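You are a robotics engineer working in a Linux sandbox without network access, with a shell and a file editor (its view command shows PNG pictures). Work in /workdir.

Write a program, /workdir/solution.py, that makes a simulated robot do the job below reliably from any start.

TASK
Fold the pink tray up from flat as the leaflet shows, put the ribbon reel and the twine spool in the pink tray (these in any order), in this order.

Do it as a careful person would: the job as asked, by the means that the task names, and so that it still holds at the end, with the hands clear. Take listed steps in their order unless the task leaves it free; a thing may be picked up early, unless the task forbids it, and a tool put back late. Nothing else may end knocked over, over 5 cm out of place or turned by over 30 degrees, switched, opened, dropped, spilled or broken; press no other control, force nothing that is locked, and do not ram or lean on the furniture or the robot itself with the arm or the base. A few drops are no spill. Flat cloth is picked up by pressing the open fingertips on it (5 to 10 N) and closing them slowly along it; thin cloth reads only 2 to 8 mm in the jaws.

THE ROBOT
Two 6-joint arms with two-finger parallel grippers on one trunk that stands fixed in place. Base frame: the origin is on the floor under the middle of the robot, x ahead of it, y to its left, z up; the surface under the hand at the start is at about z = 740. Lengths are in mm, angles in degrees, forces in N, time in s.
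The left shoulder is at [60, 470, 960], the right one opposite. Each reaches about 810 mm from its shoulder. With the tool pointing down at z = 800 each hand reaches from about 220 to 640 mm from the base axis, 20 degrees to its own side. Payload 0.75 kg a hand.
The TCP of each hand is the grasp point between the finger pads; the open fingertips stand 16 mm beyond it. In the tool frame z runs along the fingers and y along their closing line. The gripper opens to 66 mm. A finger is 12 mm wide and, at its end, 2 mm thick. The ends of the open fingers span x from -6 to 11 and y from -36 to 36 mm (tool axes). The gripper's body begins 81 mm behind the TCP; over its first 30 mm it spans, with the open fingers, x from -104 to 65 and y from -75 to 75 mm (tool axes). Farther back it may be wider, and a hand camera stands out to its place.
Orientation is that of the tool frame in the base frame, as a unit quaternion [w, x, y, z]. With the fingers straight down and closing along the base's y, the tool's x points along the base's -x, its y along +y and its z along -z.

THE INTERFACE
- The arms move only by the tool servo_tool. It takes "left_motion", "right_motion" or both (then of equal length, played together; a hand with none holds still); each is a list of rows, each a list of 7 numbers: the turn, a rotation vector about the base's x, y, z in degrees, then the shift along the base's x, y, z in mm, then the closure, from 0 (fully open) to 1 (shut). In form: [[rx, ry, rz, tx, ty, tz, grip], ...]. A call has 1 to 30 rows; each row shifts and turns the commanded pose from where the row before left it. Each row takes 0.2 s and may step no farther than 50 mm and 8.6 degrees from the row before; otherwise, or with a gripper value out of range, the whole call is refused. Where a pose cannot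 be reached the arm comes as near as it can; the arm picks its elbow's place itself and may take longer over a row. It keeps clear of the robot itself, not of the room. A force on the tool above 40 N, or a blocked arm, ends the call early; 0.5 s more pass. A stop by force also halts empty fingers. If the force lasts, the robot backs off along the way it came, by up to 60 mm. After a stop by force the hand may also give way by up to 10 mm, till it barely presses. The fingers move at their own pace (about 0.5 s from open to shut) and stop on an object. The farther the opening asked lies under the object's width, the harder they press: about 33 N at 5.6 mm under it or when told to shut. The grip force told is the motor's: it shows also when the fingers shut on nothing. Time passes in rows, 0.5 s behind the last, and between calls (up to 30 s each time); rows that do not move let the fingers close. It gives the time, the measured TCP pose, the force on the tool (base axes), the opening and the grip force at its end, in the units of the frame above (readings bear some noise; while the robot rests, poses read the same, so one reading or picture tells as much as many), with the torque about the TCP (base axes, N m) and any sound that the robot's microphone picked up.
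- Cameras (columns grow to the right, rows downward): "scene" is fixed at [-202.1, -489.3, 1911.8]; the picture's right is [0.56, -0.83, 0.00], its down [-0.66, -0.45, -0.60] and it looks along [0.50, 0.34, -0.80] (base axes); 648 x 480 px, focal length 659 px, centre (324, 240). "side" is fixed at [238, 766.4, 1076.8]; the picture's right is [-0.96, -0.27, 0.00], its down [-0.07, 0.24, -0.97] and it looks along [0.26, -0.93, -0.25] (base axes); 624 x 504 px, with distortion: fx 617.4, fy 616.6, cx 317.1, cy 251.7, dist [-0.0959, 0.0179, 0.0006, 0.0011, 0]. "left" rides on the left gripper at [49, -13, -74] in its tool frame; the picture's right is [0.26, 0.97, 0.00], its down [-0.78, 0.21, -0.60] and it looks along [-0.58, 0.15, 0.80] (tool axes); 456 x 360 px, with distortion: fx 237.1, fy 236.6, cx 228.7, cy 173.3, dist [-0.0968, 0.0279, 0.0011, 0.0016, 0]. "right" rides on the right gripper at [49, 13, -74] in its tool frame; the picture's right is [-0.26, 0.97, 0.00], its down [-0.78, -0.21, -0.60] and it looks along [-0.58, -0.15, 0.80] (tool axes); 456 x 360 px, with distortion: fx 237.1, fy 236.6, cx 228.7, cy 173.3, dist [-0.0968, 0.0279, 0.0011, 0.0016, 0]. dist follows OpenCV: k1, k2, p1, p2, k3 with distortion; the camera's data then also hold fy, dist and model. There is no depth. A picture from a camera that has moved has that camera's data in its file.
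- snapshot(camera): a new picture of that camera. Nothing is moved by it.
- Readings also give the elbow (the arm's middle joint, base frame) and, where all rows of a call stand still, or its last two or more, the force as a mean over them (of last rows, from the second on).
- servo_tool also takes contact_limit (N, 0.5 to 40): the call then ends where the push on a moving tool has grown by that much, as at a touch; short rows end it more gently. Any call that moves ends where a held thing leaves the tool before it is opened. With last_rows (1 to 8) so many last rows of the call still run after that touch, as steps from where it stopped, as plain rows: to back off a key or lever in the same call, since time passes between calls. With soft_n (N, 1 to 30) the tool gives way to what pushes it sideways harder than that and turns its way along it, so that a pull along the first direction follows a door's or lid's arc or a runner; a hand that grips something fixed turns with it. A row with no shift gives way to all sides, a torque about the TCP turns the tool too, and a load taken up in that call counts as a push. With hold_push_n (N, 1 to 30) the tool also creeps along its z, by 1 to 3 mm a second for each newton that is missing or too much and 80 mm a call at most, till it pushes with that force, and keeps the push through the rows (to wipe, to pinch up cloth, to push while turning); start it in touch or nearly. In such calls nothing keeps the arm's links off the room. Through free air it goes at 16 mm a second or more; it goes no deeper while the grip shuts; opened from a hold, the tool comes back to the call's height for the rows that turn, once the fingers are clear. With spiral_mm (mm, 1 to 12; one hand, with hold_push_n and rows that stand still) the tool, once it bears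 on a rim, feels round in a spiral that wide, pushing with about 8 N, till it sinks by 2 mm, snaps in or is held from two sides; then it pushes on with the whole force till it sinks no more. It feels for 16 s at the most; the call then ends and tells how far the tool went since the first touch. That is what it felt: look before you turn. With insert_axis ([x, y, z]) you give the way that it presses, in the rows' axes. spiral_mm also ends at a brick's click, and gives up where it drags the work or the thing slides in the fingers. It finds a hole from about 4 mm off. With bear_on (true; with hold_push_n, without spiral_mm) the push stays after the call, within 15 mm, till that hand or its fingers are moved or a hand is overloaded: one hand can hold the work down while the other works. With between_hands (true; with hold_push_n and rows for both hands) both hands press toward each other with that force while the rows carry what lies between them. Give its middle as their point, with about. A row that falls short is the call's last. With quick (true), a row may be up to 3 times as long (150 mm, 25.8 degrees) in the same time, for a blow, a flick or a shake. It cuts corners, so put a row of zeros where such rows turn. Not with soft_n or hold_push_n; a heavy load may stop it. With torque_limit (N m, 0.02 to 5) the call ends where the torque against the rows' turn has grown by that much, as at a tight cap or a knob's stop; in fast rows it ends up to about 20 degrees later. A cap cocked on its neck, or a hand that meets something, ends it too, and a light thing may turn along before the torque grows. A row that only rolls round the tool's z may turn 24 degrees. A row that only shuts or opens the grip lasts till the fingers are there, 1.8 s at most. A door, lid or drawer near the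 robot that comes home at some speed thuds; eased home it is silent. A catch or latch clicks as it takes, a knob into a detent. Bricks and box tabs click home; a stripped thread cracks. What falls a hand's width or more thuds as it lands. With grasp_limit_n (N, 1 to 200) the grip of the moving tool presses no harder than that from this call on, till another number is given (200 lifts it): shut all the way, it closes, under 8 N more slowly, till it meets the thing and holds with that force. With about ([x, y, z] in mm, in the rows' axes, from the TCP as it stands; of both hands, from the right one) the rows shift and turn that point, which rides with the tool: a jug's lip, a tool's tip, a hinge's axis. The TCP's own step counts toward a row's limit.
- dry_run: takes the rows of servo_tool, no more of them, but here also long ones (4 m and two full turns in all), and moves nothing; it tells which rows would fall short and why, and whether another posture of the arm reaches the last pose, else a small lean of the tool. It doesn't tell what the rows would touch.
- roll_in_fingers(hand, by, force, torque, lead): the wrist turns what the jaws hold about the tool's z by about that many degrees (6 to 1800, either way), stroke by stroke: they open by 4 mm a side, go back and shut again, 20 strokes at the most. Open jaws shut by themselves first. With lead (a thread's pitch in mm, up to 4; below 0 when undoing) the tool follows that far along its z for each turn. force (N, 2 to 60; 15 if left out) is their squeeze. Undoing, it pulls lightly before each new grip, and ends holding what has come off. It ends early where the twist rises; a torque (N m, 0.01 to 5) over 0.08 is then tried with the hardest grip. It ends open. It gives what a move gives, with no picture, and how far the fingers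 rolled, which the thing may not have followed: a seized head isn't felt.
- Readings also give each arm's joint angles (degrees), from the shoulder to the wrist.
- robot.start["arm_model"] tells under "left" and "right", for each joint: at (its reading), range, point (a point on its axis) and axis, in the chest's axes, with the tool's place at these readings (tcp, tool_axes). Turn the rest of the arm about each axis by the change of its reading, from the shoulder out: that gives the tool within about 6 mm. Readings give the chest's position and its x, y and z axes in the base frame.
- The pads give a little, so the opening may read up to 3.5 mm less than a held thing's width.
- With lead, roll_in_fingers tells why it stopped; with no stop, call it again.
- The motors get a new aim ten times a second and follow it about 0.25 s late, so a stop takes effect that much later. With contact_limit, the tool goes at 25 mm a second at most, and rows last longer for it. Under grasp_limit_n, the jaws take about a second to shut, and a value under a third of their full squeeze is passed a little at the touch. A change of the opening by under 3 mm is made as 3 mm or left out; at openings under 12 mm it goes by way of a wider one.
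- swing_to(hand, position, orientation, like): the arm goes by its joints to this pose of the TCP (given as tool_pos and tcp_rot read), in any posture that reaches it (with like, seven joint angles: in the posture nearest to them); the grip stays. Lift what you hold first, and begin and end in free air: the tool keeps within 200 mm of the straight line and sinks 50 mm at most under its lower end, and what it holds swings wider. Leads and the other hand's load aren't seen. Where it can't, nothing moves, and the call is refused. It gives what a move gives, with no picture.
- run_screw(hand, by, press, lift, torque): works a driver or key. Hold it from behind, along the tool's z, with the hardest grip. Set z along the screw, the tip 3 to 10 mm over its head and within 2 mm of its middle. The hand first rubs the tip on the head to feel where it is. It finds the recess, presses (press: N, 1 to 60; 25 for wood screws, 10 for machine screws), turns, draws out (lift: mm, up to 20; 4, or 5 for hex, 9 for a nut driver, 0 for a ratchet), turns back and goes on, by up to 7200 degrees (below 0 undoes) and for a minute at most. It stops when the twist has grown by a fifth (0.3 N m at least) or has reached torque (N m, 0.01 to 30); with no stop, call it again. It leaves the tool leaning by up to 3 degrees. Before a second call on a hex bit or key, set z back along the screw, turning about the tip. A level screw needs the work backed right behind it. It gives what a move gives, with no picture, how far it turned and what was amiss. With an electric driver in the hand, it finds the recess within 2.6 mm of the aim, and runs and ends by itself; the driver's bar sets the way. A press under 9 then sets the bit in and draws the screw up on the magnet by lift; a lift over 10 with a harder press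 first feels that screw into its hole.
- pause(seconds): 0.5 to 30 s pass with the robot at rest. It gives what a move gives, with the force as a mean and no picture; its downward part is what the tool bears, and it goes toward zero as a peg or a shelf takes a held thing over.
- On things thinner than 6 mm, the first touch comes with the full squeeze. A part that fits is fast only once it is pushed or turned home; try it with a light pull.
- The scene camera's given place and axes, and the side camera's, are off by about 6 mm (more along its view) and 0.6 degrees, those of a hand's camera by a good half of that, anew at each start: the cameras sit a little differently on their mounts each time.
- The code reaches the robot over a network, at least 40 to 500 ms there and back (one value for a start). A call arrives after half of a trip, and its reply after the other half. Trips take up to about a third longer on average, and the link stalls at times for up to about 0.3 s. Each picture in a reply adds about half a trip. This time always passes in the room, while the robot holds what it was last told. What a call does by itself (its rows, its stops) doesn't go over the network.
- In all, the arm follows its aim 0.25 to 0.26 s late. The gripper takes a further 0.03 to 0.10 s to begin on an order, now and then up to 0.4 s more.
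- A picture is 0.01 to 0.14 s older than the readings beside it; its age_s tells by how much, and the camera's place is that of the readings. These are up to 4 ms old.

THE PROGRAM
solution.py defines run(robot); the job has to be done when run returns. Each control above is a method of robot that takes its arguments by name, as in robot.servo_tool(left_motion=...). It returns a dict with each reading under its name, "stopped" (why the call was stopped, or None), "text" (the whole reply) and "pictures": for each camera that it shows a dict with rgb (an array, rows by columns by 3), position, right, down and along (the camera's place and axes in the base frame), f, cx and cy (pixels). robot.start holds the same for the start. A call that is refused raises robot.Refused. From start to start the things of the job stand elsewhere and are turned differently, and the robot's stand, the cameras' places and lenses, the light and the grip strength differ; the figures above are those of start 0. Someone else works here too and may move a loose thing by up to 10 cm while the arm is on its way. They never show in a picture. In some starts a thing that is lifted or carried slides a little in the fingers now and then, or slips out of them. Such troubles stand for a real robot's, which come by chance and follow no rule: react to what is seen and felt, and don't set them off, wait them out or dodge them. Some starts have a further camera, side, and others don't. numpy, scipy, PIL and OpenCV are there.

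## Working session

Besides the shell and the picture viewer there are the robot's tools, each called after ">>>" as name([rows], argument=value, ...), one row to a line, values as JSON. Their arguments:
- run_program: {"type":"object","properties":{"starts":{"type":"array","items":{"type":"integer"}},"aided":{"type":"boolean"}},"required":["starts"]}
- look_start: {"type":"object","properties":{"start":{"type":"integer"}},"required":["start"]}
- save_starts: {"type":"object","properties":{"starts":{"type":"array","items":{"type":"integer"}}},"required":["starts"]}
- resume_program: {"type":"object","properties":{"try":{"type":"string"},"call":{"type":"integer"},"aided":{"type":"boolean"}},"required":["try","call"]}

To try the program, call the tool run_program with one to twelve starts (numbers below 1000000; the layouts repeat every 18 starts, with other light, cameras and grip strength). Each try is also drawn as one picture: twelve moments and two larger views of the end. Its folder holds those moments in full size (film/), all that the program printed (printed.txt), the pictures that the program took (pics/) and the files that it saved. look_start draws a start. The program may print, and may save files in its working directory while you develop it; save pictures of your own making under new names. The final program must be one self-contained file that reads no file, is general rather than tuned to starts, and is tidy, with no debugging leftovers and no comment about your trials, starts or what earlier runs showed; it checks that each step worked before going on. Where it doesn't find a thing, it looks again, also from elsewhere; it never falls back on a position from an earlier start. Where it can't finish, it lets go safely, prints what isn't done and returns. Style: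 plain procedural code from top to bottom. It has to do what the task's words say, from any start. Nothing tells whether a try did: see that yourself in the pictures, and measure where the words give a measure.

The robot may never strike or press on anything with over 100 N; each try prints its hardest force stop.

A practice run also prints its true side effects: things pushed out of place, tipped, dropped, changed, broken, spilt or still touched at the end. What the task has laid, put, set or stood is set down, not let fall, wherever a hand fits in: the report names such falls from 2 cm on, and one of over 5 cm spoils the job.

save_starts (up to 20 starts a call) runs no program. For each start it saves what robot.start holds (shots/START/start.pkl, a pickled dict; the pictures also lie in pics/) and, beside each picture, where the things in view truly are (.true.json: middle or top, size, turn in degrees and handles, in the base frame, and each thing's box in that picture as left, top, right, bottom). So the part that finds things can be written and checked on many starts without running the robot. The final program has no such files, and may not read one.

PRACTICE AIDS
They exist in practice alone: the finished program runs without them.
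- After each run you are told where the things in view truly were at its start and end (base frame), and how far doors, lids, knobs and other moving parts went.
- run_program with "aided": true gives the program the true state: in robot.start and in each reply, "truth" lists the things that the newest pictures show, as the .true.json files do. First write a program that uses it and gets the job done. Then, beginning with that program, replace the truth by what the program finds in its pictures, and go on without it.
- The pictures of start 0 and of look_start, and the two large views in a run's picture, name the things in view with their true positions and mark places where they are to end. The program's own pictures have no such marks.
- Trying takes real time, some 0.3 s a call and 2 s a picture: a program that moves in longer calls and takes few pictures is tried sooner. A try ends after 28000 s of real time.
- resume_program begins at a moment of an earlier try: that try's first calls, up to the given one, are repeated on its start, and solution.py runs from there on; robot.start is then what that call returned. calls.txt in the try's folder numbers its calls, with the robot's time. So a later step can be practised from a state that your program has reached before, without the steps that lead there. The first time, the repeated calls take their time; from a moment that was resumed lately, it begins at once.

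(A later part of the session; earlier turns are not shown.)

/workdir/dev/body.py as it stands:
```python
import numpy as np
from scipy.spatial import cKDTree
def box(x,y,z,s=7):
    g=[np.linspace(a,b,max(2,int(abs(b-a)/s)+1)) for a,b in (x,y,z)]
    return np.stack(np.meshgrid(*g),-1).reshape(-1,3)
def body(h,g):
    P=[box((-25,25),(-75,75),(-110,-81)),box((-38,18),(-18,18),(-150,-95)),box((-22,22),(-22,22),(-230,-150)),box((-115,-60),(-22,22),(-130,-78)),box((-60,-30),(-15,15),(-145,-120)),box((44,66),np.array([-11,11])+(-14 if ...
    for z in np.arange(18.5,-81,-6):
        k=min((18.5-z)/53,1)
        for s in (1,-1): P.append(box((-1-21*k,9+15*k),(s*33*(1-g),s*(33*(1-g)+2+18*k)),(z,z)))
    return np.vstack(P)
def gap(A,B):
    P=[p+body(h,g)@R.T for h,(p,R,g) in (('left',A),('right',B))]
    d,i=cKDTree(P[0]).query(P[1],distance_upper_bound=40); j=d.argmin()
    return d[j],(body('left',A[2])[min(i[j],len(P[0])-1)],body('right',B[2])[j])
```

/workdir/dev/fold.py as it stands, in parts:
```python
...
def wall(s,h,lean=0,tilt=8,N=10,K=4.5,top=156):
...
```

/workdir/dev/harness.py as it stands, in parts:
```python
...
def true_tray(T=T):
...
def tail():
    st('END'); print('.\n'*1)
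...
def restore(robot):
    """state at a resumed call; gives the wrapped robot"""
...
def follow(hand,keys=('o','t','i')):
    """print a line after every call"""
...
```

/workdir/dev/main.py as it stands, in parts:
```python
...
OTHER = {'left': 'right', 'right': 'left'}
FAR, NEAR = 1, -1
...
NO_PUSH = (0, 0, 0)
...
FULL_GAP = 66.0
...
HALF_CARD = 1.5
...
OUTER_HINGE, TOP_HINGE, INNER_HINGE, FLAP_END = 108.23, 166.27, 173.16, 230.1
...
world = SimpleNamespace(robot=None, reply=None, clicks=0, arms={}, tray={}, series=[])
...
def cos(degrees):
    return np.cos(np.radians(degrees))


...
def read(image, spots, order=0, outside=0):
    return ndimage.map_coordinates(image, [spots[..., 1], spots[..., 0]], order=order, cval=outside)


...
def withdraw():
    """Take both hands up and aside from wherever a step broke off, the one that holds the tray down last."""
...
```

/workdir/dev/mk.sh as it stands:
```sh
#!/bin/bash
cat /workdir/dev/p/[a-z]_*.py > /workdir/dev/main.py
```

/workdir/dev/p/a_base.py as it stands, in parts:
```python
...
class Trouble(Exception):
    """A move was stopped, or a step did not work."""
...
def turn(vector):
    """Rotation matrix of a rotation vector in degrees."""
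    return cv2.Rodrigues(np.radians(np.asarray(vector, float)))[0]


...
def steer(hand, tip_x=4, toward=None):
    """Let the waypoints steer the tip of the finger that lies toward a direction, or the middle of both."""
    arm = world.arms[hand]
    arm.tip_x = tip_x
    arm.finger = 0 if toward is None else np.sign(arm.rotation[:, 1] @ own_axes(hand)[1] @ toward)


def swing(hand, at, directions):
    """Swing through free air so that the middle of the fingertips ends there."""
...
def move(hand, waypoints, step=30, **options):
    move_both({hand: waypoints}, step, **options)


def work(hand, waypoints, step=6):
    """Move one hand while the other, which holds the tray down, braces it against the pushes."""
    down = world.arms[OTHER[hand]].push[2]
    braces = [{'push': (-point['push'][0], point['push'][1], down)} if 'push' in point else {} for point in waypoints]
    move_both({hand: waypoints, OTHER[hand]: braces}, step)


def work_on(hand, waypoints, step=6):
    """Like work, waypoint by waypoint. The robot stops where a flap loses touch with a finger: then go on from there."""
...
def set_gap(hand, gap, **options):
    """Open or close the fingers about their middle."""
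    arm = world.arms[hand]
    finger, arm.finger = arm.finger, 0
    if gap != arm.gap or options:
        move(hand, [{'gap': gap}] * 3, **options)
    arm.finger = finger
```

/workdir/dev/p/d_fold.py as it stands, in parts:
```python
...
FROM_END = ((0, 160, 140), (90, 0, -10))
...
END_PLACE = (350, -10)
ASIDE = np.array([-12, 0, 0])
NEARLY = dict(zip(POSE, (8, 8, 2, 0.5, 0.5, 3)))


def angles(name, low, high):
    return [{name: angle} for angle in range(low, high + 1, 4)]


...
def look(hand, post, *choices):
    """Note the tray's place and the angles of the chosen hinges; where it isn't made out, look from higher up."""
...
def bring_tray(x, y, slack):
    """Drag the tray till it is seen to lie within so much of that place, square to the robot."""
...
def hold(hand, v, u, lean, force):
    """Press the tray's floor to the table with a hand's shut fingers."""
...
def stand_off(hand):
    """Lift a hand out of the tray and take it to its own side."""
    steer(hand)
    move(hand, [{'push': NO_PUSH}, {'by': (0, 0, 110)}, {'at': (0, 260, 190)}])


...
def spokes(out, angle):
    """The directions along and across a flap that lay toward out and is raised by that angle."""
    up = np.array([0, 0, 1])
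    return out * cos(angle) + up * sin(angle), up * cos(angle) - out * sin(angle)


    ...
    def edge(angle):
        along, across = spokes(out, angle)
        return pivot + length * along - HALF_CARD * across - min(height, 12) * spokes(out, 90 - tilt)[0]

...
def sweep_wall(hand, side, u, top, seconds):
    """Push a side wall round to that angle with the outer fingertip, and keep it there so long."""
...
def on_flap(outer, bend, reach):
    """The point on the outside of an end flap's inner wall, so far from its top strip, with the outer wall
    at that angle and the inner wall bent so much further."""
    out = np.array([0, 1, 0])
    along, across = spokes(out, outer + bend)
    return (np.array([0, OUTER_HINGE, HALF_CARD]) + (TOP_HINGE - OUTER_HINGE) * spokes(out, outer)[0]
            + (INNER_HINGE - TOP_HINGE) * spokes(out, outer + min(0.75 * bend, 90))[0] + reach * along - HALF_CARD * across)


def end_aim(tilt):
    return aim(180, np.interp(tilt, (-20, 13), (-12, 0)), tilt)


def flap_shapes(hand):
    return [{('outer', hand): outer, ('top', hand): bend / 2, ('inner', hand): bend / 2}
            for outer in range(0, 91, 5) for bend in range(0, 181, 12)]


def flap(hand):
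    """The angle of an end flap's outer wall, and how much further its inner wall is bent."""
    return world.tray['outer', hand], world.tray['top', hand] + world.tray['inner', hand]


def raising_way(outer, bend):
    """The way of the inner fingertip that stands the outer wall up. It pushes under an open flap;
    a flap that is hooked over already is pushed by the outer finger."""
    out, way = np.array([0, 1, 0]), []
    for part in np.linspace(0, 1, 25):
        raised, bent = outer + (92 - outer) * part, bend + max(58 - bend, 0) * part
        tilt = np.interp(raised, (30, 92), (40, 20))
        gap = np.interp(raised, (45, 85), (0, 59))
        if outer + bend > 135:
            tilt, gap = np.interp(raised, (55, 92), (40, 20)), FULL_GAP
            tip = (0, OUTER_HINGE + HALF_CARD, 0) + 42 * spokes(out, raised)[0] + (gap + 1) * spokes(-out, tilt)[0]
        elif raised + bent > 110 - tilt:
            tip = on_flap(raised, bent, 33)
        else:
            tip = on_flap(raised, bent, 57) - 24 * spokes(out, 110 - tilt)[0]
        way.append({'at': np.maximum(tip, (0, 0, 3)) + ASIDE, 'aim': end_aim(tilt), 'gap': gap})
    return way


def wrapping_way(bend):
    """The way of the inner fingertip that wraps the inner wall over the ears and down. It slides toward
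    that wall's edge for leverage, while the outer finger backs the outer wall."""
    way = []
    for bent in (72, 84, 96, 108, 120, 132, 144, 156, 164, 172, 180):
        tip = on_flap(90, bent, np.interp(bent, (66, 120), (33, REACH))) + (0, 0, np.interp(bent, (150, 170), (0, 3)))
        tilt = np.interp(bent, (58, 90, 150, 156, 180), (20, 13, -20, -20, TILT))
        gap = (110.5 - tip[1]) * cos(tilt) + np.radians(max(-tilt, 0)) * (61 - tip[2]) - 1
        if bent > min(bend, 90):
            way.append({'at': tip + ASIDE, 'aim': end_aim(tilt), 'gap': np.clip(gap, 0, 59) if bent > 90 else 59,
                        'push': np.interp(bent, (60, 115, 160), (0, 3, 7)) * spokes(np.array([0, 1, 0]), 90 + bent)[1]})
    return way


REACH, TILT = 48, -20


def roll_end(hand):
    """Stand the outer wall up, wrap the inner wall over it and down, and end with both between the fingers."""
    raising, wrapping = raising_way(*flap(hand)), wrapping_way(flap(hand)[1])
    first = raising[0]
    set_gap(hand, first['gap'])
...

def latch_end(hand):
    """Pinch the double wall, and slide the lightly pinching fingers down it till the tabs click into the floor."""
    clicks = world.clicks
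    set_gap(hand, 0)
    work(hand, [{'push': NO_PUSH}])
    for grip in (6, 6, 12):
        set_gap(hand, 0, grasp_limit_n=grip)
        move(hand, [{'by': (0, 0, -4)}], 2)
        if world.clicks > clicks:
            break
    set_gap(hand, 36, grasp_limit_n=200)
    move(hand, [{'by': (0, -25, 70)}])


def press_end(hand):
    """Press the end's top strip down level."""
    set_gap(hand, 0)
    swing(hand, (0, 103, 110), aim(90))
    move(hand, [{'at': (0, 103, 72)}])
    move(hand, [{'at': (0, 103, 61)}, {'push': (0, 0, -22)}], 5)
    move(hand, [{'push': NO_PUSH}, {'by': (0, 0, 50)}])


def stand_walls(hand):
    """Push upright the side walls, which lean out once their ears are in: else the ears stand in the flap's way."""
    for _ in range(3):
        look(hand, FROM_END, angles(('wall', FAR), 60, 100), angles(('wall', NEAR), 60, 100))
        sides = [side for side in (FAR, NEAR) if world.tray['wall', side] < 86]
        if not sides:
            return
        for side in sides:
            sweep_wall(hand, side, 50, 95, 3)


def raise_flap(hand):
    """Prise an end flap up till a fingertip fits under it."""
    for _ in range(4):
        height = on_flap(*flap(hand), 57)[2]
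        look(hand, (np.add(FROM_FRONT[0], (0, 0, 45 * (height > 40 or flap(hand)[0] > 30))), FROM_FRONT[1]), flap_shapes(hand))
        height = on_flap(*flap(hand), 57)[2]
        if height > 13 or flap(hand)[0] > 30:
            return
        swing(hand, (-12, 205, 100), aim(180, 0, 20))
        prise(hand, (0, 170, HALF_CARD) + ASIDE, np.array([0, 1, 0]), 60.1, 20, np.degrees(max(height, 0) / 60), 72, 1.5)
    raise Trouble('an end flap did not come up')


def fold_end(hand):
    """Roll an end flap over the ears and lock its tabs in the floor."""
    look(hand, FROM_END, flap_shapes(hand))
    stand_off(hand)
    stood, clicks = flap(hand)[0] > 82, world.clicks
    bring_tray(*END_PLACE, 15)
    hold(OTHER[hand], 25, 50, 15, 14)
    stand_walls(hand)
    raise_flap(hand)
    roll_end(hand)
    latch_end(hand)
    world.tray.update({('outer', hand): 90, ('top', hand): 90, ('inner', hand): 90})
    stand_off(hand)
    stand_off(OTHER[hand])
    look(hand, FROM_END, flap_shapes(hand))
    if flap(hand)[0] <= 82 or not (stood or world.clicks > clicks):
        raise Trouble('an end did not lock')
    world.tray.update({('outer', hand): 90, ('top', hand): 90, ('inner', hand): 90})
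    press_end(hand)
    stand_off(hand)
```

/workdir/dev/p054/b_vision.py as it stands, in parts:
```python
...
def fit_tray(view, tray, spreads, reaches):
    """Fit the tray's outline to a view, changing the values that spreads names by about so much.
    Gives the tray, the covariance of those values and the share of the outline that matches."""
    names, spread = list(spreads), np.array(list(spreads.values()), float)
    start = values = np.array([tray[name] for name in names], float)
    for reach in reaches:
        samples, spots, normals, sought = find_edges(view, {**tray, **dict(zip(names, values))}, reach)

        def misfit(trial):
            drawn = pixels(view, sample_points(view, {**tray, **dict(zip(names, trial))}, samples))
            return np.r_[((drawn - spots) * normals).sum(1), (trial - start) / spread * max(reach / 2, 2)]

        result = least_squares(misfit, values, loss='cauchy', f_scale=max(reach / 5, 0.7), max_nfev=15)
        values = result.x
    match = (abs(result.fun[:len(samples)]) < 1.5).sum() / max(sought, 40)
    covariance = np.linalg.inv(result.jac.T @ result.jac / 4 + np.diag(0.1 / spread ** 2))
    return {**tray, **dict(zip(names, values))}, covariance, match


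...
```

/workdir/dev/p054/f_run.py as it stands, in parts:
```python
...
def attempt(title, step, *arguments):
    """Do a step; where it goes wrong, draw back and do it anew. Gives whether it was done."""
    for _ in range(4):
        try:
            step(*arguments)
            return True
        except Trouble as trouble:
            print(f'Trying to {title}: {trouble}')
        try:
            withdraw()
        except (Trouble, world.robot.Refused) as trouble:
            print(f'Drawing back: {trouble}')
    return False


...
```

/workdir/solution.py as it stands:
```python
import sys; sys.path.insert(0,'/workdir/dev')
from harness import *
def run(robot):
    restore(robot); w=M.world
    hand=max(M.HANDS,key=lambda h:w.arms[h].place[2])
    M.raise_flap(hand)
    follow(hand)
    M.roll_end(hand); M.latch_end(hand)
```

>>> resume_program(try="054_start8", call=325, aided=true)

```text
start 8: the program ran to its end; ended at 811 s after 29 calls; force stops 0; side effects: ct box is still touched; picture: runs/056_start8/film.png
truly, at the start (base frame, mm): pink tray middle [429.0, -105.0, 741.0], turned -60.0 degrees; ribbon reel middle [548.0, 305.0, 750.0], turned -75.0 degrees; pink tray inside top [432.0, -103.0, 743.0], turned -60.0 degrees; twine spool middle [587.0, -405.0, 755.0], turned 121.0 degrees; pink tray left inner wall middle [329.0, 70.0, 741.0], turned to 0.0 degrees (shut 90.0, open 0.0); pink tray left wall top middle [344.0, 42.0, 741.0], turned to 0.0 degrees (shut 90.0, open 0.0); pink tray right front ear middle [414.0, -269.0, 741.0], turned to 0.0 degrees (shut 90.0, open 0.0); pink tray left outer wall middle [360.0, 14.0, 741.0], turned to 0.0 degrees (shut 90.0, open 0.0); pink tray left back ear middle [444.0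, 58.0, 741.0], turned to 0.0 degrees (shut 90.0, open 0.0); pink tray front wall middle [346.0, -153.0, 741.0], turned to 0.0 degrees (shut 90.0, open 0.0); pink tray left front ear middle [280.0, -35.0, 741.0], turned to 0.0 degrees (shut 90.0, open 0.0); pink tray right outer wall middle [497.0, -225.0, 741.0], turned to 0.0 degrees (shut 90.0, open 0.0); pink tray right wall top middle [513.0, -253.0, 741.0], turned to 0.0 degrees (shut 90.0, open 0.0); pink tray right inner wall middle [529.0, -280.0, 741.0], turned to 0.0 degrees (shut 90.0, open 0.0); pink tray back wall middle [512.0, -58.0, 741.0], turned to 0.0 degrees (shut 90.0, open 0.0); pink tray right back ear middle [577.0, -175.0, 741.0], turned to 0.0 degrees (shut 90.0, open 0.0)
truly, at the end (base frame, mm): pink tray middle [357.0, -22.0, 741.0], turned -90.0 degrees; ribbon reel middle [548.0, 305.0, 750.0], turned -75.0 degrees; pink tray inside top [361.0, -22.0, 743.0], turned -90.0 degrees; twine spool middle [587.0, -405.0, 755.0], turned 121.0 degrees; pink tray right wall top middle [356.0, -127.0, 800.0], turned to 82.1 degrees (shut 90.0, open 0.0); pink tray left inner wall middle [358.0, 79.0, 771.0], turned to 88.6 degrees (shut 90.0, open 0.0); pink tray left outer wall middle [358.0, 86.0, 771.0], turned to 89.5 degrees (shut 90.0, open 0.0); pink tray left wall top middle [358.0, 83.0, 799.0], turned to 90.7 degrees (shut 90.0, open 0.0); pink tray right inner wall middle [356.0, -123.0, 772.0], turned to 97.1 degrees (shut 90.0, open 0.0); pink tray right outer wall middle [356.0, -131.0, 771.0], turned to 89.6 degrees (shut 90.0, open 0.0); pink tray right front ear middle [320.0, -127.0, 769.0], turned to 89.6 degrees (shut 90.0, open 0.0); pink tray back wall middle [423.0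, -23.0, 771.0], turned to 90.7 degrees (shut 90.0, open 0.0); pink tray right back ear middle [392.0, -127.0, 769.0], turned to 89.6 degrees (shut 90.0, open 0.0); pink tray front wall middle [291.0, -22.0, 771.0], turned to 90.8 degrees (shut 90.0, open 0.0); card tray leaflet middle [739.0, -100.0, 873.0], turned -100.0 degrees
truly, parts that move: pink tray left inner wall turns from 90 (shut) to 0 (open) degrees: 0 at the start, 0 to 88.6 on the way, 88.6 at the end; pink tray left wall top turns from 90 (shut) to 0 (open) degrees: 0 at the start, 0 to 90.7 on the way, 90.7 at the end; pink tray right front ear turns from 90 (shut) to 0 (open) degrees: 0 at the start, 0 to 90.2 on the way, 89.6 at the end; pink tray left outer wall turns from 90 (shut) to 0 (open) degrees: 0 at the start, 0 to 89.5 on the way, 89.5 at the end; pink tray left back ear turns from 90 (shut) to 0 (open) degrees: 0 at the start, 0 to 0 on the way, 0 at the end; pink tray front wall turns from 90 (shut) to 0 (open) degrees: 0 at the start, 0 to 91.1 on the way, 90.8 at the end; pink tray left front ear turns from 90 (shut) to 0 (open) degrees: 0 at the start, 0 to 0 on the way, 0 at the end; pink tray right outer wall turns from 90 (shut) to 0 (open) degrees: 0 at the start, 0 to 90.5 on the way, 89.6 at the end
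resumed 054_start8 pre
 look v1 t766 q1.07 x=354/356 y=-14/-19 yaw=0/-1 oR=10/10 tR=-8/-0 iR=6/0 | iL=89 oL=90 wf=91 tL=91 wn=91 enR=88 efR=89 efL=90 enL=90
770 o10 t0 i0 y-19 [-39 179 90] e[1 0 0] g0
772 o10 t0 i0 y-19 [-11 246 93] e[1 1 0] g0
773 o10 t0 i0 y-19 [-13 242 2] e[-1 2 -1] g0
780 o74 t7 i6 y-18 [-10 129 93] e[2 42 19] g29
782 o90 t48 i12 y-18 [-9 76 81] e[3 3 -1] g59
783 o90 t58 i12 y-18 [-9 73 75] e[3 3 0] g59
784 o90 t70 i12 y-18 [-9 68 68] e[3 4 -1] g59
786 o90 t86 i10 y-18 [-10 64 58] e[2 3 -1] g48
787 o90 t99 i11 y-18 [-10 63 46] e[2 4 -3] g51
788 o90 t100 i25 y-18 [-11 63 35] e[1 4 -2] g51
789 o90 t100 i40 y-18 [-11 70 24] e[1 6 -4] g51
790 o90 t99 i56 y-18 [-10 80 16] e[2 8 -6] g48
792 o90 t99 i60 y-18 [-10 83 16] e[2 2 -1] g43
793 o89 t97 i63 y-18 [-11 85 16] e[1 -1 1] g38
794 o89 t90 i74 y-19 [-11 88 20] e[1 -5 5] g32
  STOP stopped in row 2 (right hand): the held thing left the tool; the commanded pose is now the measured one
796 o90 t79 i101 y-19 [-11 100 20] e[1 1 5] g26
  heard click, click
797 o90 t81 i99 y-19 [-11 101 17] e[1 2 2] g26
798 o90 t82 i99 y-22 [-12 114 20] e[1 1 1] g19
799 o90 t82 i99 y-22 [-12 105 16] e[1 2 1] g19
801 o90 t82 i99 y-22 [-12 114 20] e[1 2 1] g20
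802 o90 t82 i99 y-22 [-11 104 16] e[2 1 5] g20
804 o90 t82 i99 y-22 [-11 114 20] e[2 1 5] g20
805 o90 t82 i98 y-22 [-10 104 13] e[2 2 5] g21
807 o90 t82 i98 y-22 [-11 115 16] e[2 2 5] g21
808 o90 t82 i98 y-22 [-10 104 12] e[2 2 9] g21
809 o90 t82 i97 y-22 [-11 113 11] e[2 0 4] g35
810 o90 t82 i97 y-22 [-11 71 70] e[1 1 0] g36
 latch_end t810 x=357 y=-22 iL=89 oL=90 wf=91 tL=91 iR=97 tR=82 wn=91 enR=90 oR=90 efR=90 efL=90 enL=90 |r [-11 71 70] e[1 1 -0] F[-0 0 -6] g36
```

```bash
cd /workdir; python3 - <<'EOF'
p='dev/p/d_fold.py'; s=open(p).read()
a=s.index('def latch_end'); b=s.index('def press_end')
s=s[:a]+'''def latch_end(hand, clicks):
    """Till the tabs click into the floor, pinch the double wall and slide the lightly pinching fingers down it. Then let go."""
    for grip in (200, 6, 6, 12):
        if world.clicks == clicks:
            set_gap(hand, 0, grasp_limit_n=grip)
            work_on(hand, [{'push': NO_PUSH, 'by': (0, 0, -4 * (grip < 200))}], 2)
    work_on(hand, [{'push': NO_PUSH}])
    set_gap(hand, 38, grasp_limit_n=200)
    move(hand, [{'by': (0, -25, 70)}])


'''+s[b:]
s=s.replace("    latch_end(hand)\n","    latch_end(hand, clicks)\n")
open(p,'w').write(s)
EOF
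dev/mk.sh; sed -i 's/M.roll_end(hand); M.latch_end(hand)/c=w.clicks; M.roll_end(hand); M.latch_end(hand,c)/' solution.py
```

```text
(no output)
```

>>> resume_program(try="054_start2", call=277, aided=true)

```text
start 2: the program ran to its end; ended at 776 s after 29 calls; force stops 0; side effects: ct box is still touched; picture: runs/057_start2/film.png
truly, at the start (base frame, mm): pink tray middle [357.0, 17.0, 741.0], turned 66.0 degrees; ribbon reel middle [393.0, 383.0, 750.0], turned -88.0 degrees; pink tray inside top [354.0, 18.0, 743.0], turned 66.0 degrees; twine spool middle [383.0, -289.0, 755.0], turned 73.0 degrees; pink tray left front ear middle [389.0, -145.0, 741.0], turned to 0.0 degrees (shut 90.0, open 0.0); pink tray left outer wall middle [301.0, -109.0, 741.0], turned to 0.0 degrees (shut 90.0, open 0.0); pink tray left wall top middle [288.0, -139.0, 741.0], turned to 0.0 degrees (shut 90.0, open 0.0); pink tray front wall middle [445.0, -22.0, 741.0], turned to 0.0 degrees (shut 90.0, open 0.0); pink tray left inner wall middle [275.0, -168.0, 741.0], turned to 0.0 degrees (shut 90.0, open 0.0); pink tray left back ear middle [216.0, -68.0, 741.0], turned to 0.0 degrees (shut 90.0, open 0.0); pink tray back wall middle [270.0, 56.0, 741.0], turned to 0.0 degrees (shut 90.0, open 0.0); pink tray right back ear middle [326.0, 178.0, 741.0], turned to 0.0 degrees (shut 90.0, open 0.0); pink tray right inner wall middle [440.0, 201.0, 741.0], turned to 0.0 degrees (shut 90.0, open 0.0); pink tray right wall top middle [427.0, 172.0, 741.0], turned to 0.0 degrees (shut 90.0, open 0.0); pink tray right outer wall middle [413.0, 142.0, 741.0], turned to 0.0 degrees (shut 90.0, open 0.0); pink tray right front ear middle [498.0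, 101.0, 741.0], turned to 0.0 degrees (shut 90.0, open 0.0)
truly, at the end (base frame, mm): pink tray middle [346.0, -11.0, 741.0], turned 89.0 degrees; ribbon reel middle [393.0, 383.0, 750.0], turned -88.0 degrees; pink tray inside top [342.0, -11.0, 743.0], turned 89.0 degrees; twine spool middle [383.0, -289.0, 755.0], turned 73.0 degrees; pink tray right wall top middle [347.0, 94.0, 801.0], turned to 73.6 degrees (shut 90.0, open 0.0); pink tray left front ear middle [382.0, -117.0, 769.0], turned to 88.6 degrees (shut 90.0, open 0.0); pink tray right inner wall middle [347.0, 90.0, 773.0], turned to 105.4 degrees (shut 90.0, open 0.0); pink tray right outer wall middle [347.0, 97.0, 771.0], turned to 89.8 degrees (shut 90.0, open 0.0); pink tray front wall middle [412.0, -12.0, 771.0], turned to 91.3 degrees (shut 90.0, open 0.0); pink tray right back ear middle [311.0, 94.0, 769.0], turned to 89.6 degrees (shut 90.0, open 0.0); pink tray left back ear middle [309.0, -117.0, 769.0], turned to 87.4 degrees (shut 90.0, open 0.0); pink tray right front ear middle [384.0, 94.0, 769.0], turned to 89.6 degrees (shut 90.0, open 0.0); pink tray left outer wall middle [345.0, -149.0, 742.0], turned to 0.3 degrees (shut 90.0, open 0.0); pink tray back wall middle [281.0, -11.0, 771.0], turned to 91.3 degrees (shut 90.0, open 0.0); pink tray left wall top middle [345.0, -181.0, 742.0], turned to 0.2 degrees (shut 90.0, open 0.0); pink tray left inner wall middle [345.0, -213.0, 742.0], turned to -0.0 degrees (shut 90.0, open 0.0)
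truly, parts that move: pink tray left front ear turns from 90 (shut) to 0 (open) degrees: 0 at the start, -61.8 to 148.8 on the way, 88.6 at the end; pink tray left outer wall turns from 90 (shut) to 0 (open) degrees: 0 at the start, 0 to 0.3 on the way, 0.3 at the end; pink tray left wall top turns from 90 (shut) to 0 (open) degrees: 0 at the start, 0 to 0.2 on the way, 0.2 at the end; pink tray front wall turns from 90 (shut) to 0 (open) degrees: 0 at the start, 0 to 155.8 on the way, 91.3 at the end; pink tray left inner wall turns from 90 (shut) to 0 (open) degrees: 0 at the start, 0 to 0 on the way, -0 at the end; pink tray left back ear turns from 90 (shut) to 0 (open) degrees: 0 at the start, -64.2 to 146.8 on the way, 87.4 at the end; pink tray back wall turns from 90 (shut) to 0 (open) degrees: 0 at the start, 0 to 156.5 on the way, 91.3 at the end; pink tray right back ear turns from 90 (shut) to 0 (open) degrees: 0 at the start, -64.2 to 150.9 on the way, 89.6 at the end
resumed 054_start2 pre
 look v1 t729 q1.06 x=347/346 y=-10/-13 yaw=-0/0 oL=9/10 tL=-1/-0 iL=0/0 | efR=89 wf=92 enR=88 wn=92 enL=90 efL=91
733 o10 t0 i0 y-13 [-37 180 90] e[0 -1 0] g0
735 o10 t0 i0 y-13 [-11 245 93] e[1 0 0] g0
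737 o10 t0 i0 y-13 [-13 241 2] e[-1 1 -1] g0
744 o74 t7 i6 y-14 [-9 129 93] e[3 42 18] g29
746 o90 t47 i13 y-14 [-9 78 81] e[3 5 -1] g59
748 o90 t59 i12 y-14 [-9 73 75] e[3 3 -1] g59
749 o90 t67 i17 y-14 [-9 69 68] e[3 4 -1] g59
750 o89 t76 i24 y-14 [-8 65 58] e[4 4 -1] g48
752 o89 t77 i38 y-14 [-9 62 46] e[3 4 -2] g51
753 o88 t78 i53 y-14 [-10 64 34] e[2 5 -3] g51
754 o88 t78 i66 y-14 [-10 70 24] e[2 6 -5] g51
756 o88 t84 i75 y-14 [-10 81 15] e[2 9 -6] g48
757 o89 t86 i79 y-14 [-10 87 13] e[2 7 -4] g44
758 o89 t81 i87 y-14 [-10 89 13] e[2 3 -2] g39
760 o89 t74 i98 y-14 [-11 92 14] e[1 0 0] g34
761 o90 t69 i109 y-14 [-11 99 15] e[1 0 1] g27
762 o90 t70 i110 y-11 [-12 112 20] e[1 0 1] g19
764 o90 t70 i110 y-11 [-11 102 17] e[1 -1 1] g19
765 o90 t71 i109 y-11 [-12 112 20] e[1 -1 1] g19
767 o90 t71 i109 y-11 [-11 102 16] e[1 -1 5] g19
768 o90 t71 i109 y-11 [-12 112 20] e[1 -1 5] g19
769 o90 t72 i108 y-11 [-11 101 16] e[1 -1 9] g19
771 o90 t72 i108 y-11 [-12 112 20] e[1 -1 9] g19
772 o90 t74 i106 y-11 [-11 101 15] e[1 -1 12] g19
773 o90 t74 i106 y-11 [-11 101 15] e[1 -1 12] g19
775 o90 t74 i105 y-11 [-11 109 13] e[2 -4 6] g38
776 o90 t74 i105 y-11 [-11 69 70] e[0 0 -1] g38
 latch_end t776 x=346 y=-11 yaw=-1 efR=89 wf=91 enR=87 iL=105 tL=74 wn=91 enL=90 oL=90 efL=90 |l [-11 69 70] e[0 0 -1] F[-0 0 -4] g38
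```

>>> resume_program(try="054_start1", call=370, aided=true)

```text
start 1: the program ran to its end; ended at 824 s after 25 calls; force stops 0; side effects: ct box is still touched; picture: runs/058_start1/film.png
truly, at the start (base frame, mm): pink tray middle [480.0, -112.0, 741.0], turned -97.0 degrees; ribbon reel middle [473.0, 233.0, 750.0], turned -115.0 degrees; pink tray inside top [484.0, -112.0, 743.0], turned -97.0 degrees; twine spool middle [505.0, -408.0, 755.0], turned 74.0 degrees; pink tray left front ear middle [403.0, 33.0, 741.0], turned to 0.0 degrees (shut 90.0, open 0.0); pink tray left wall top middle [501.0, 57.0, 741.0], turned to 0.0 degrees (shut 90.0, open 0.0); pink tray left inner wall middle [505.0, 88.0, 741.0], turned to 0.0 degrees (shut 90.0, open 0.0); pink tray left outer wall middle [497.0, 25.0, 741.0], turned to 0.0 degrees (shut 90.0, open 0.0); pink tray front wall middle [385.0, -100.0, 741.0], turned to 0.0 degrees (shut 90.0, open 0.0); pink tray right front ear middle [370.0, -234.0, 741.0], turned to 0.0 degrees (shut 90.0, open 0.0); pink tray right inner wall middle [456.0, -312.0, 741.0], turned to 0.0 degrees (shut 90.0, open 0.0); pink tray right wall top middle [459.0, -280.0, 741.0], turned to 0.0 degrees (shut 90.0, open 0.0); pink tray right outer wall middle [463.0, -248.0, 741.0], turned to 0.0 degrees (shut 90.0, open 0.0); pink tray right back ear middle [557.0, -257.0, 741.0], turned to 0.0 degrees (shut 90.0, open 0.0); pink tray left back ear middle [591.0, 10.0, 741.0], turned to 0.0 degrees (shut 90.0, open 0.0); pink tray back wall middle [575.0, -124.0, 741.0], turned to 0.0 degrees (shut 90.0, open 0.0)
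truly, at the end (base frame, mm): pink tray middle [352.0, -15.0, 741.0], turned -89.0 degrees; ribbon reel middle [473.0, 233.0, 750.0], turned -115.0 degrees; pink tray inside top [356.0, -15.0, 743.0], turned -89.0 degrees; twine spool middle [505.0, -408.0, 755.0], turned 74.0 degrees; pink tray right wall top middle [352.0, -121.0, 800.0], turned to 79.8 degrees (shut 90.0, open 0.0); pink tray left back ear middle [387.0, 90.0, 769.0], turned to 89.6 degrees (shut 90.0, open 0.0); pink tray left inner wall middle [351.0, 86.0, 771.0], turned to 88.7 degrees (shut 90.0, open 0.0); pink tray left outer wall middle [351.0, 93.0, 771.0], turned to 89.5 degrees (shut 90.0, open 0.0); pink tray back wall middle [418.0, -15.0, 771.0], turned to 90.6 degrees (shut 90.0, open 0.0); pink tray left wall top middle [351.0, 90.0, 799.0], turned to 90.6 degrees (shut 90.0, open 0.0); pink tray right inner wall middle [352.0, -117.0, 772.0], turned to 99.4 degrees (shut 90.0, open 0.0); pink tray right outer wall middle [353.0, -124.0, 771.0], turned to 89.6 degrees (shut 90.0, open 0.0); pink tray right front ear middle [316.0, -121.0, 769.0], turned to 89.6 degrees (shut 90.0, open 0.0); pink tray left front ear middle [314.0, 89.0, 769.0], turned to 89.6 degrees (shut 90.0, open 0.0); pink tray right back ear middle [389.0, -120.0, 769.0], turned to 89.6 degrees (shut 90.0, open 0.0); pink tray front wall middle [285.0, -16.0, 771.0], turned to 90.3 degrees (shut 90.0, open 0.0)
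truly, parts that move: pink tray left front ear turns from 90 (shut) to 0 (open) degrees: 0 at the start, -43.8 to 151.1 on the way, 89.6 at the end; pink tray left wall top turns from 90 (shut) to 0 (open) degrees: 0 at the start, -0.2 to 99.7 on the way, 90.6 at the end; pink tray left inner wall turns from 90 (shut) to 0 (open) degrees: 0 at the start, 0 to 111.3 on the way, 88.7 at the end; pink tray left outer wall turns from 90 (shut) to 0 (open) degrees: 0 at the start, 0 to 90.5 on the way, 89.5 at the end; pink tray front wall turns from 90 (shut) to 0 (open) degrees: 0 at the start, 0 to 150.6 on the way, 90.3 at the end; pink tray right front ear turns from 90 (shut) to 0 (open) degrees: 0 at the start, -43.8 to 147.1 on the way, 89.6 at the end; pink tray right inner wall turns from 90 (shut) to 0 (open) degrees: 0 at the start, 0 to 111.4 on the way, 99.4 at the end; pink tray right wall top turns from 90 (shut) to 0 (open) degrees: 0 at the start, -0.3 to 99.8 on the way, 79.8 at the end
resumed 054_start1 pre
 look v1 t788 q1.08 x=350/351 y=-13/-15 yaw=0/0 oR=10/10 tR=-2/-0 iR=1/0 | efL=90 iL=89 oL=90 wf=91 tL=91 enL=90 wn=90 enR=88 efR=90
792 o10 t0 i0 y-15 [-40 181 89] e[0 1 -1] g0
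794 o10 t0 i0 y-15 [-12 246 93] e[0 0 0] g0
795 o10 t0 i0 y-15 [-12 243 3] e[0 3 0] g0
802 o74 t7 i6 y-14 [-10 130 91] e[2 43 17] g28
804 o90 t48 i12 y-14 [-8 77 81] e[4 3 -1] g59
805 o90 t59 i12 y-14 [-8 73 74] e[4 3 -1] g59
806 o90 t72 i12 y-14 [-8 68 67] e[4 4 -1] g59
807 o90 t86 i10 y-14 [-9 64 57] e[3 3 -2] g48
808 o90 t99 i11 y-14 [-10 62 46] e[2 4 -3] g51
809 o90 t100 i25 y-14 [-9 63 35] e[3 4 -2] g51
810 o90 t100 i41 y-14 [-10 70 24] e[2 6 -4] g52
811 o90 t100 i56 y-14 [-10 80 15] e[2 8 -6] g49
812 o90 t99 i59 y-14 [-10 82 16] e[2 2 -1] g43
813 o89 t97 i64 y-14 [-10 85 17] e[2 -1 1] g39
814 o90 t76 i91 y-15 [-10 91 21] e[2 -4 5] g27
815 o89 t74 i98 y-15 [-10 96 21] e[2 -4 6] g26
816 o90 t69 i111 y-15 [-11 111 25] e[2 -2 6] g18
818 o90 t69 i111 y-15 [-10 102 22] e[2 -2 6] g17
819 o90 t70 i110 y-15 [-11 111 25] e[2 -2 6] g18
  heard click, click
820 o90 t80 i101 y-15 [-9 102 19] e[3 -1 7] g19
821 o90 t80 i101 y-15 [-10 102 19] e[3 -1 7] g19
822 o90 t80 i99 y-15 [-10 107 21] e[3 -5 6] g38
824 o90 t80 i99 y-15 [-11 69 77] e[1 0 -1] g38
 latch_end t824 x=352 y=-15 yaw=1 efL=90 iL=89 oL=90 wf=91 tL=91 enL=90 iR=99 tR=80 wn=90 enR=90 oR=90 efR=90 |r [-11 69 77] e[1 0 -1] F[1 1 -3] g38
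```

```bash
cd /workdir; python3 - <<'EOF'
p='dev/p/d_fold.py'; s=open(p).read()
a=s.index('def raising_way'); b=s.index('def press_end')
s=s[:a]+'''def raising_way(outer, bend):
    """The way of the inner fingertip that stands the outer wall up. It pushes under an open flap;
    a flap that is hooked over already is pushed by the outer finger."""
    hooked, way = outer + bend > 110, []
    for part in np.linspace(0, 1, 25):
        raised, bent = outer + (92 - outer) * part, bend + max(58 - bend, 0) * part
        tilt, gap = np.interp(raised, (30, 92), (40, 20)), np.interp(raised, (45, 85), (0, 59))
        if hooked:
            tilt, gap = np.interp(raised, (55, 92), (40, 20)), FULL_GAP
            tip = (0, OUTER_HINGE + HALF_CARD, 0) + 42 * spokes(ENDWARD, raised)[0] + (gap + 1) * spokes(-ENDWARD, tilt)[0]
        elif raised + bent > 110 - tilt:
            tip = on_flap(raised, bent, 33)
        else:
            tip = on_flap(raised, bent, 57) - 24 * spokes(ENDWARD, 110 - tilt)[0]
        way.append({'at': np.maximum(tip, (0, 0, 3)) + ASIDE, 'aim': end_aim(tilt), 'gap': gap,
                    'push': -5 * part * hooked * ENDWARD})
    return way


def wrapping_way(bend):
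    """The way of the inner fingertip that wraps the inner wall over the ears and down. It slides toward
    that wall's edge for leverage, while the outer finger keeps the outer wall upright."""
    way = []
    for bent in (72, 84, 96, 108, 120, 132, 144, 156, 164, 172, 180):
        tip = on_flap(90, bent, np.interp(bent, (66, 120), (33, 47))) + (0, 0, np.interp(bent, (150, 170), (0, 2)))
        tilt = np.interp(bent, (58, 90, 150), (20, 13, -20))
        gap = (110.5 - tip[1]) * cos(tilt) + np.radians(max(-tilt, 0)) * (61 - tip[2]) - 1
        push = (np.interp(bent, (60, 132, 164), (0, 2, 7)) * spokes(ENDWARD, 90 + bent)[1]
                - np.interp(bent, (84, 96, 120, 144), (0, 3, 3, 0)) * ENDWARD)
        if bent > min(bend, 90):
            way.append({'at': tip + ASIDE, 'aim': end_aim(tilt), 'gap': min(gap, 59) if bent > 90 else 59, 'push': push})
    return way


def roll_end(hand):
    """Stand the outer wall up, wrap the inner wall over it and down, and end with both between the fingers."""
    outer, bend = flap(hand)
    raising, wrapping = raising_way(outer, bend), wrapping_way(180 if outer + bend > 110 else bend)
    first = raising[0]
    set_gap(hand, first['gap'])
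    swing(hand, first['at'] + (0, 25, 90), first['aim'])
    steer(hand, 4, -ENDWARD)
    move(hand, [{'at': first['at'] + (0, 25, 20)}, {'at': first['at'] + (0, 20, 0)}])
    work(hand, raising, 8)
    work_on(hand, wrapping)


def latch_end(hand):
    """Till the tabs click into the floor, pinch the double wall, and slide the lightly pinching fingers down it.
    Then let go."""
    for grip, slide in ((200, 0), (6, 4), (6, 4), (12, 4)):
        if not world.clicks:
            set_gap(hand, 0, grasp_limit_n=grip)
            work_on(hand, [{'push': NO_PUSH, 'by': (0, 0, -slide)}], 2)
    work_on(hand, [{'push': NO_PUSH}])
    set_gap(hand, 38, grasp_limit_n=200)
    move(hand, [{'by': (0, -25, 70)}])


'''+s[b:]
a=s.index('def stand_walls'); b=s.index('def raise_flap')
s=s[:a]+'''def stand_walls(hand):
    """Push the side walls nearly upright. They lean out once their ears are in, and the ears then stand in the flap's
    way; a wall that leans in catches the flap's side."""
    for top in (90, 92, 95):
        look(hand, FROM_END, angles(('wall', FAR), 60, 100), angles(('wall', NEAR), 60, 100))
        sides = [side for side in (FAR, NEAR) if world.tray['wall', side] < 86]
        if not sides:
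            return
        for side in sides:
            sweep_wall(hand, side, 50, top, 3)


'''+s[b:]
a=s.index('def fold_end')
s=s[:a]+'''def end_stands(hand):
    """Whether an end is seen to stand by itself, which it does only with its inner wall down."""
    look(hand, FROM_END, flap_shapes(hand))
    stand_off(hand)
    if flap(hand)[0] > 82:
        world.tray.update({(part, hand): 90 for part in ('outer', 'top', 'inner')})
    return flap(hand)[0] > 82


def fold_end(hand):
    """Roll an end flap over the ears and lock its tabs in the floor."""
    stood = end_stands(hand)
    if not (stood and world.clicks):
        world.clicks = 0
        bring_tray(*END_PLACE, 15)
        hold(OTHER[hand], 25, 50, 15, 14)
        stand_walls(hand)
        if not stood:
            raise_flap(hand)
        roll_end(hand)
        latch_end(hand)
        world.tray.update({(part, hand): 90 for part in ('outer', 'top', 'inner')})
        stand_off(hand)
        stand_off(OTHER[hand])
        if not end_stands(hand):
            raise Trouble('the end sprang open')
    press_end(hand)
    stand_off(hand)
    if not (world.clicks or stood):
        raise Trouble('the tabs did not click')
'''
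s=s.replace('''    out = np.array([0, 1, 0])
    along, across = spokes(out, outer + bend)
    return (np.array([0, OUTER_HINGE, HALF_CARD]) + (TOP_HINGE - OUTER_HINGE) * spokes(out, outer)[0]
            + (INNER_HINGE - TOP_HINGE) * spokes(out, outer + min(0.75 * bend, 90))[0] + reach * along - HALF_CARD * across)''','''    along, across = spokes(ENDWARD, outer + bend)
    return (np.array([0, OUTER_HINGE, HALF_CARD]) + (TOP_HINGE - OUTER_HINGE) * spokes(ENDWARD, outer)[0]
            + (INNER_HINGE - TOP_HINGE) * spokes(ENDWARD, outer + min(0.75 * bend, 90))[0]
            + reach * along - HALF_CARD * across)''')
s=s.replace("ASIDE, np.array([0, 1, 0]), 60.1","ASIDE, ENDWARD, 60.1")
s=s.replace("ASIDE = np.array([-12, 0, 0])\n","ASIDE = np.array([-12, 0, 0])\nENDWARD = np.array([0, 1, 0])\n")
open(p,'w').write(s)
p='dev/p/b_vision.py'; s=open(p).read()
s=s.replace("result = least_squares(misfit, values, loss='cauchy', f_scale=max(reach / 5, 0.7), max_nfev=15)","""result = least_squares(misfit, values, bounds=(start - 3 * spread, start + 3 * spread), loss='cauchy',
                               f_scale=max(reach / 5, 0.7), max_nfev=15)""")
open(p,'w').write(s)
p='dev/p/f_run.py'; s=open(p).read()
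s=s.replace('''Gives whether it was done."""
    for _ in range(4):''','''Gives whether it was done."""
    world.clicks = 0
    for _ in range(4):''')
open(p,'w').write(s)
EOF
dev/mk.sh; cat dev/offline.py; ls runs/054_start2 | head -30
```

```text
import sys; sys.path.insert(0,'/workdir/dev')
from harness import *
import cv2
def loadview(f,arms=None):
    d=pickle.load(open(f,'rb')); h=d['cam']
    class RB:
        def snapshot(s,camera): return {'pictures':{h:d['pic']}}
    M.world.robot=RB(); M.world.reply=d['reply']; M.world.arms=arms or d['arms']; M.world.tray=d['tray']
    return M.take_view(h),d
def draw(v,tray,k=1.5):
    im=cv2.resize(v.rgb[...,::-1].clip(0,255).astype(np.uint8),None,fx=k,fy=k,interpolation=cv2.INTER_CUBIC)
    P=M.sample_points(v,tray,M.RIMS)
    for a in M.pixels(v,P[P[:,2]>25]):
        if abs(a).max()<3000: cv2.circle(im,tuple(((a+.5)*k).astype(int)),1,(255,0,0),-1)
    for a in M.find_edges(v,tray,3)[1]: cv2.circle(im,tuple(((a+.5)*k).astype(int)),1,(0,255,0),-1)
    return im
def sheet(ims,cols,f='/workdir/tmp/a.png'):
    ims=list(ims)
    while len(ims)%cols: ims.append(ims[0]*0)
    cv2.imwrite(f,np.vstack([np.hstack(ims[i:i+cols]) for i in range(0,len(ims),cols)]))
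calls.txt
film
film.png
pics
printed.txt
replies.pkl
solution.py
states.pkl
v001.pkl
v002.pkl
v003.pkl
v004.pkl
v005.pkl
v006.pkl
v007.pkl
v008.pkl
v009.pkl
v010.pkl
v011.pkl
v012.pkl
v013.pkl
v014.pkl
v015.pkl
v016.pkl
v017.pkl
v018.pkl
v019.pkl
v020.pkl
v021.pkl
v022.pkl
```

```bash
cd /workdir; python3 - <<'EOF'
p='dev/p/d_fold.py'; s=open(p).read()
a=s.index('def raising_way'); b=s.index('def latch_end')
s=s[:a]+'''def lifting(outer, bend):
    """The waypoint of the inner fingertip that pushes under an open end flap."""
    tilt = np.interp(outer, (30, 92), (40, 20))
    if outer + bend > 110 - tilt:
        tip = on_flap(outer, bend, 33)
    else:
        tip = on_flap(outer, bend, 57) - 24 * spokes(ENDWARD, 110 - tilt)[0]
    return {'at': np.maximum(tip, (0, 0, 3)) + ASIDE, 'aim': end_aim(tilt), 'gap': np.interp(outer, (45, 85), (0, 59))}


def wrapping(outer, bend):
    """The waypoint of the inner fingertip that bends the inner wall so far, while the outer finger backs the outer wall.
    As the crease stiffens, the fingertip slides toward the wall's edge."""
    tip = on_flap(90, bend, np.interp(bend, (66, 120), (33, 47))) + (0, 0, np.interp(bend, (150, 170), (0, 2)))
    tilt = np.interp(bend, (58, 90, 150), (20, 13, -20))
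    gap = (110.5 - tip[1]) * cos(tilt) + np.radians(max(-tilt, 0)) * (61 - tip[2]) - 1 if bend > 90 else 59
    push = (np.interp(bend, (60, 132, 164), (0, 2, 7)) * spokes(ENDWARD, 90 + bend)[1]
            - np.interp(bend, (84, 96, 120, 144), (0, 3, 3, 0)) * ENDWARD)
    hinge, back = np.array([0, OUTER_HINGE, HALF_CARD]), turn([outer - 90, 0, 0])
    return {'at': hinge + back @ (tip - hinge) + ASIDE, 'aim': end_aim(tilt + 90 - outer), 'gap': gap, 'push': back @ push}


def roll_end(hand):
    """Stand the outer wall up, wrap the inner wall over the ears and down, and end with both between the fingers.
    A flap that is hooked over already is stood up between the fingers."""
    outer, bend = flap(hand)
    if outer > 40 and outer + bend > 100:
        raising = ([wrapping(outer, bent) for bent in (48, 60, 72, 84, 96)]
                   + [wrapping(raised, 96) for raised in np.linspace(outer, 93, 8)])
    else:
        raising = ([lifting(*shape) for shape in np.linspace((outer, bend), (92, max(bend, 58)), 25)]
                   + [wrapping(90, bent) for bent in (72, 84, 96)])
    first = raising[0]
    set_gap(hand, first['gap'])
    swing(hand, first['at'] + (0, 25, 90), first['aim'])
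    steer(hand, 4, -ENDWARD)
    move(hand, [{'at': first['at'] + (0, 25, 20)}, {'at': first['at'] + (0, 20, 0)}])
    work(hand, raising[:-9], 8)
    work_on(hand, raising[-9:] + [wrapping(90, bent) for bent in (108, 120, 132, 144, 156, 164, 172, 180)], 7)


'''+s[b:]
open(p,'w').write(s)
EOF
dev/mk.sh; cat > solution.py <<'EOF'
import sys; sys.path.insert(0,'/workdir/dev')
from harness import *
ABORT=140
def run(robot):
    restore(robot); w=M.world; w.clicks=0
    hand=max(M.HANDS,key=lambda h:w.arms[h].place[2])
    M.raise_flap(hand)
    work=M.work; n=[0]
    def work2(h,way,step=6):
        work(h,way,step); t=true_tray()
        if t['top',h]+t['inner',h]>ABORT: raise M.Trouble('abort')
    M.work=work2
    try: M.roll_end(hand)
    except M.Trouble as e: print(e)
    M.work=work; M.withdraw()
    roll=M.roll_end; call=M.call
    def roll2(h):
        follow(h)
        try: roll(h)
        finally: M.call=call
    M.roll_end=roll2
    try: M.fold_end(hand)
    except M.Trouble as e: print(e)
    tail()
EOF
```

```text
(no output)
```

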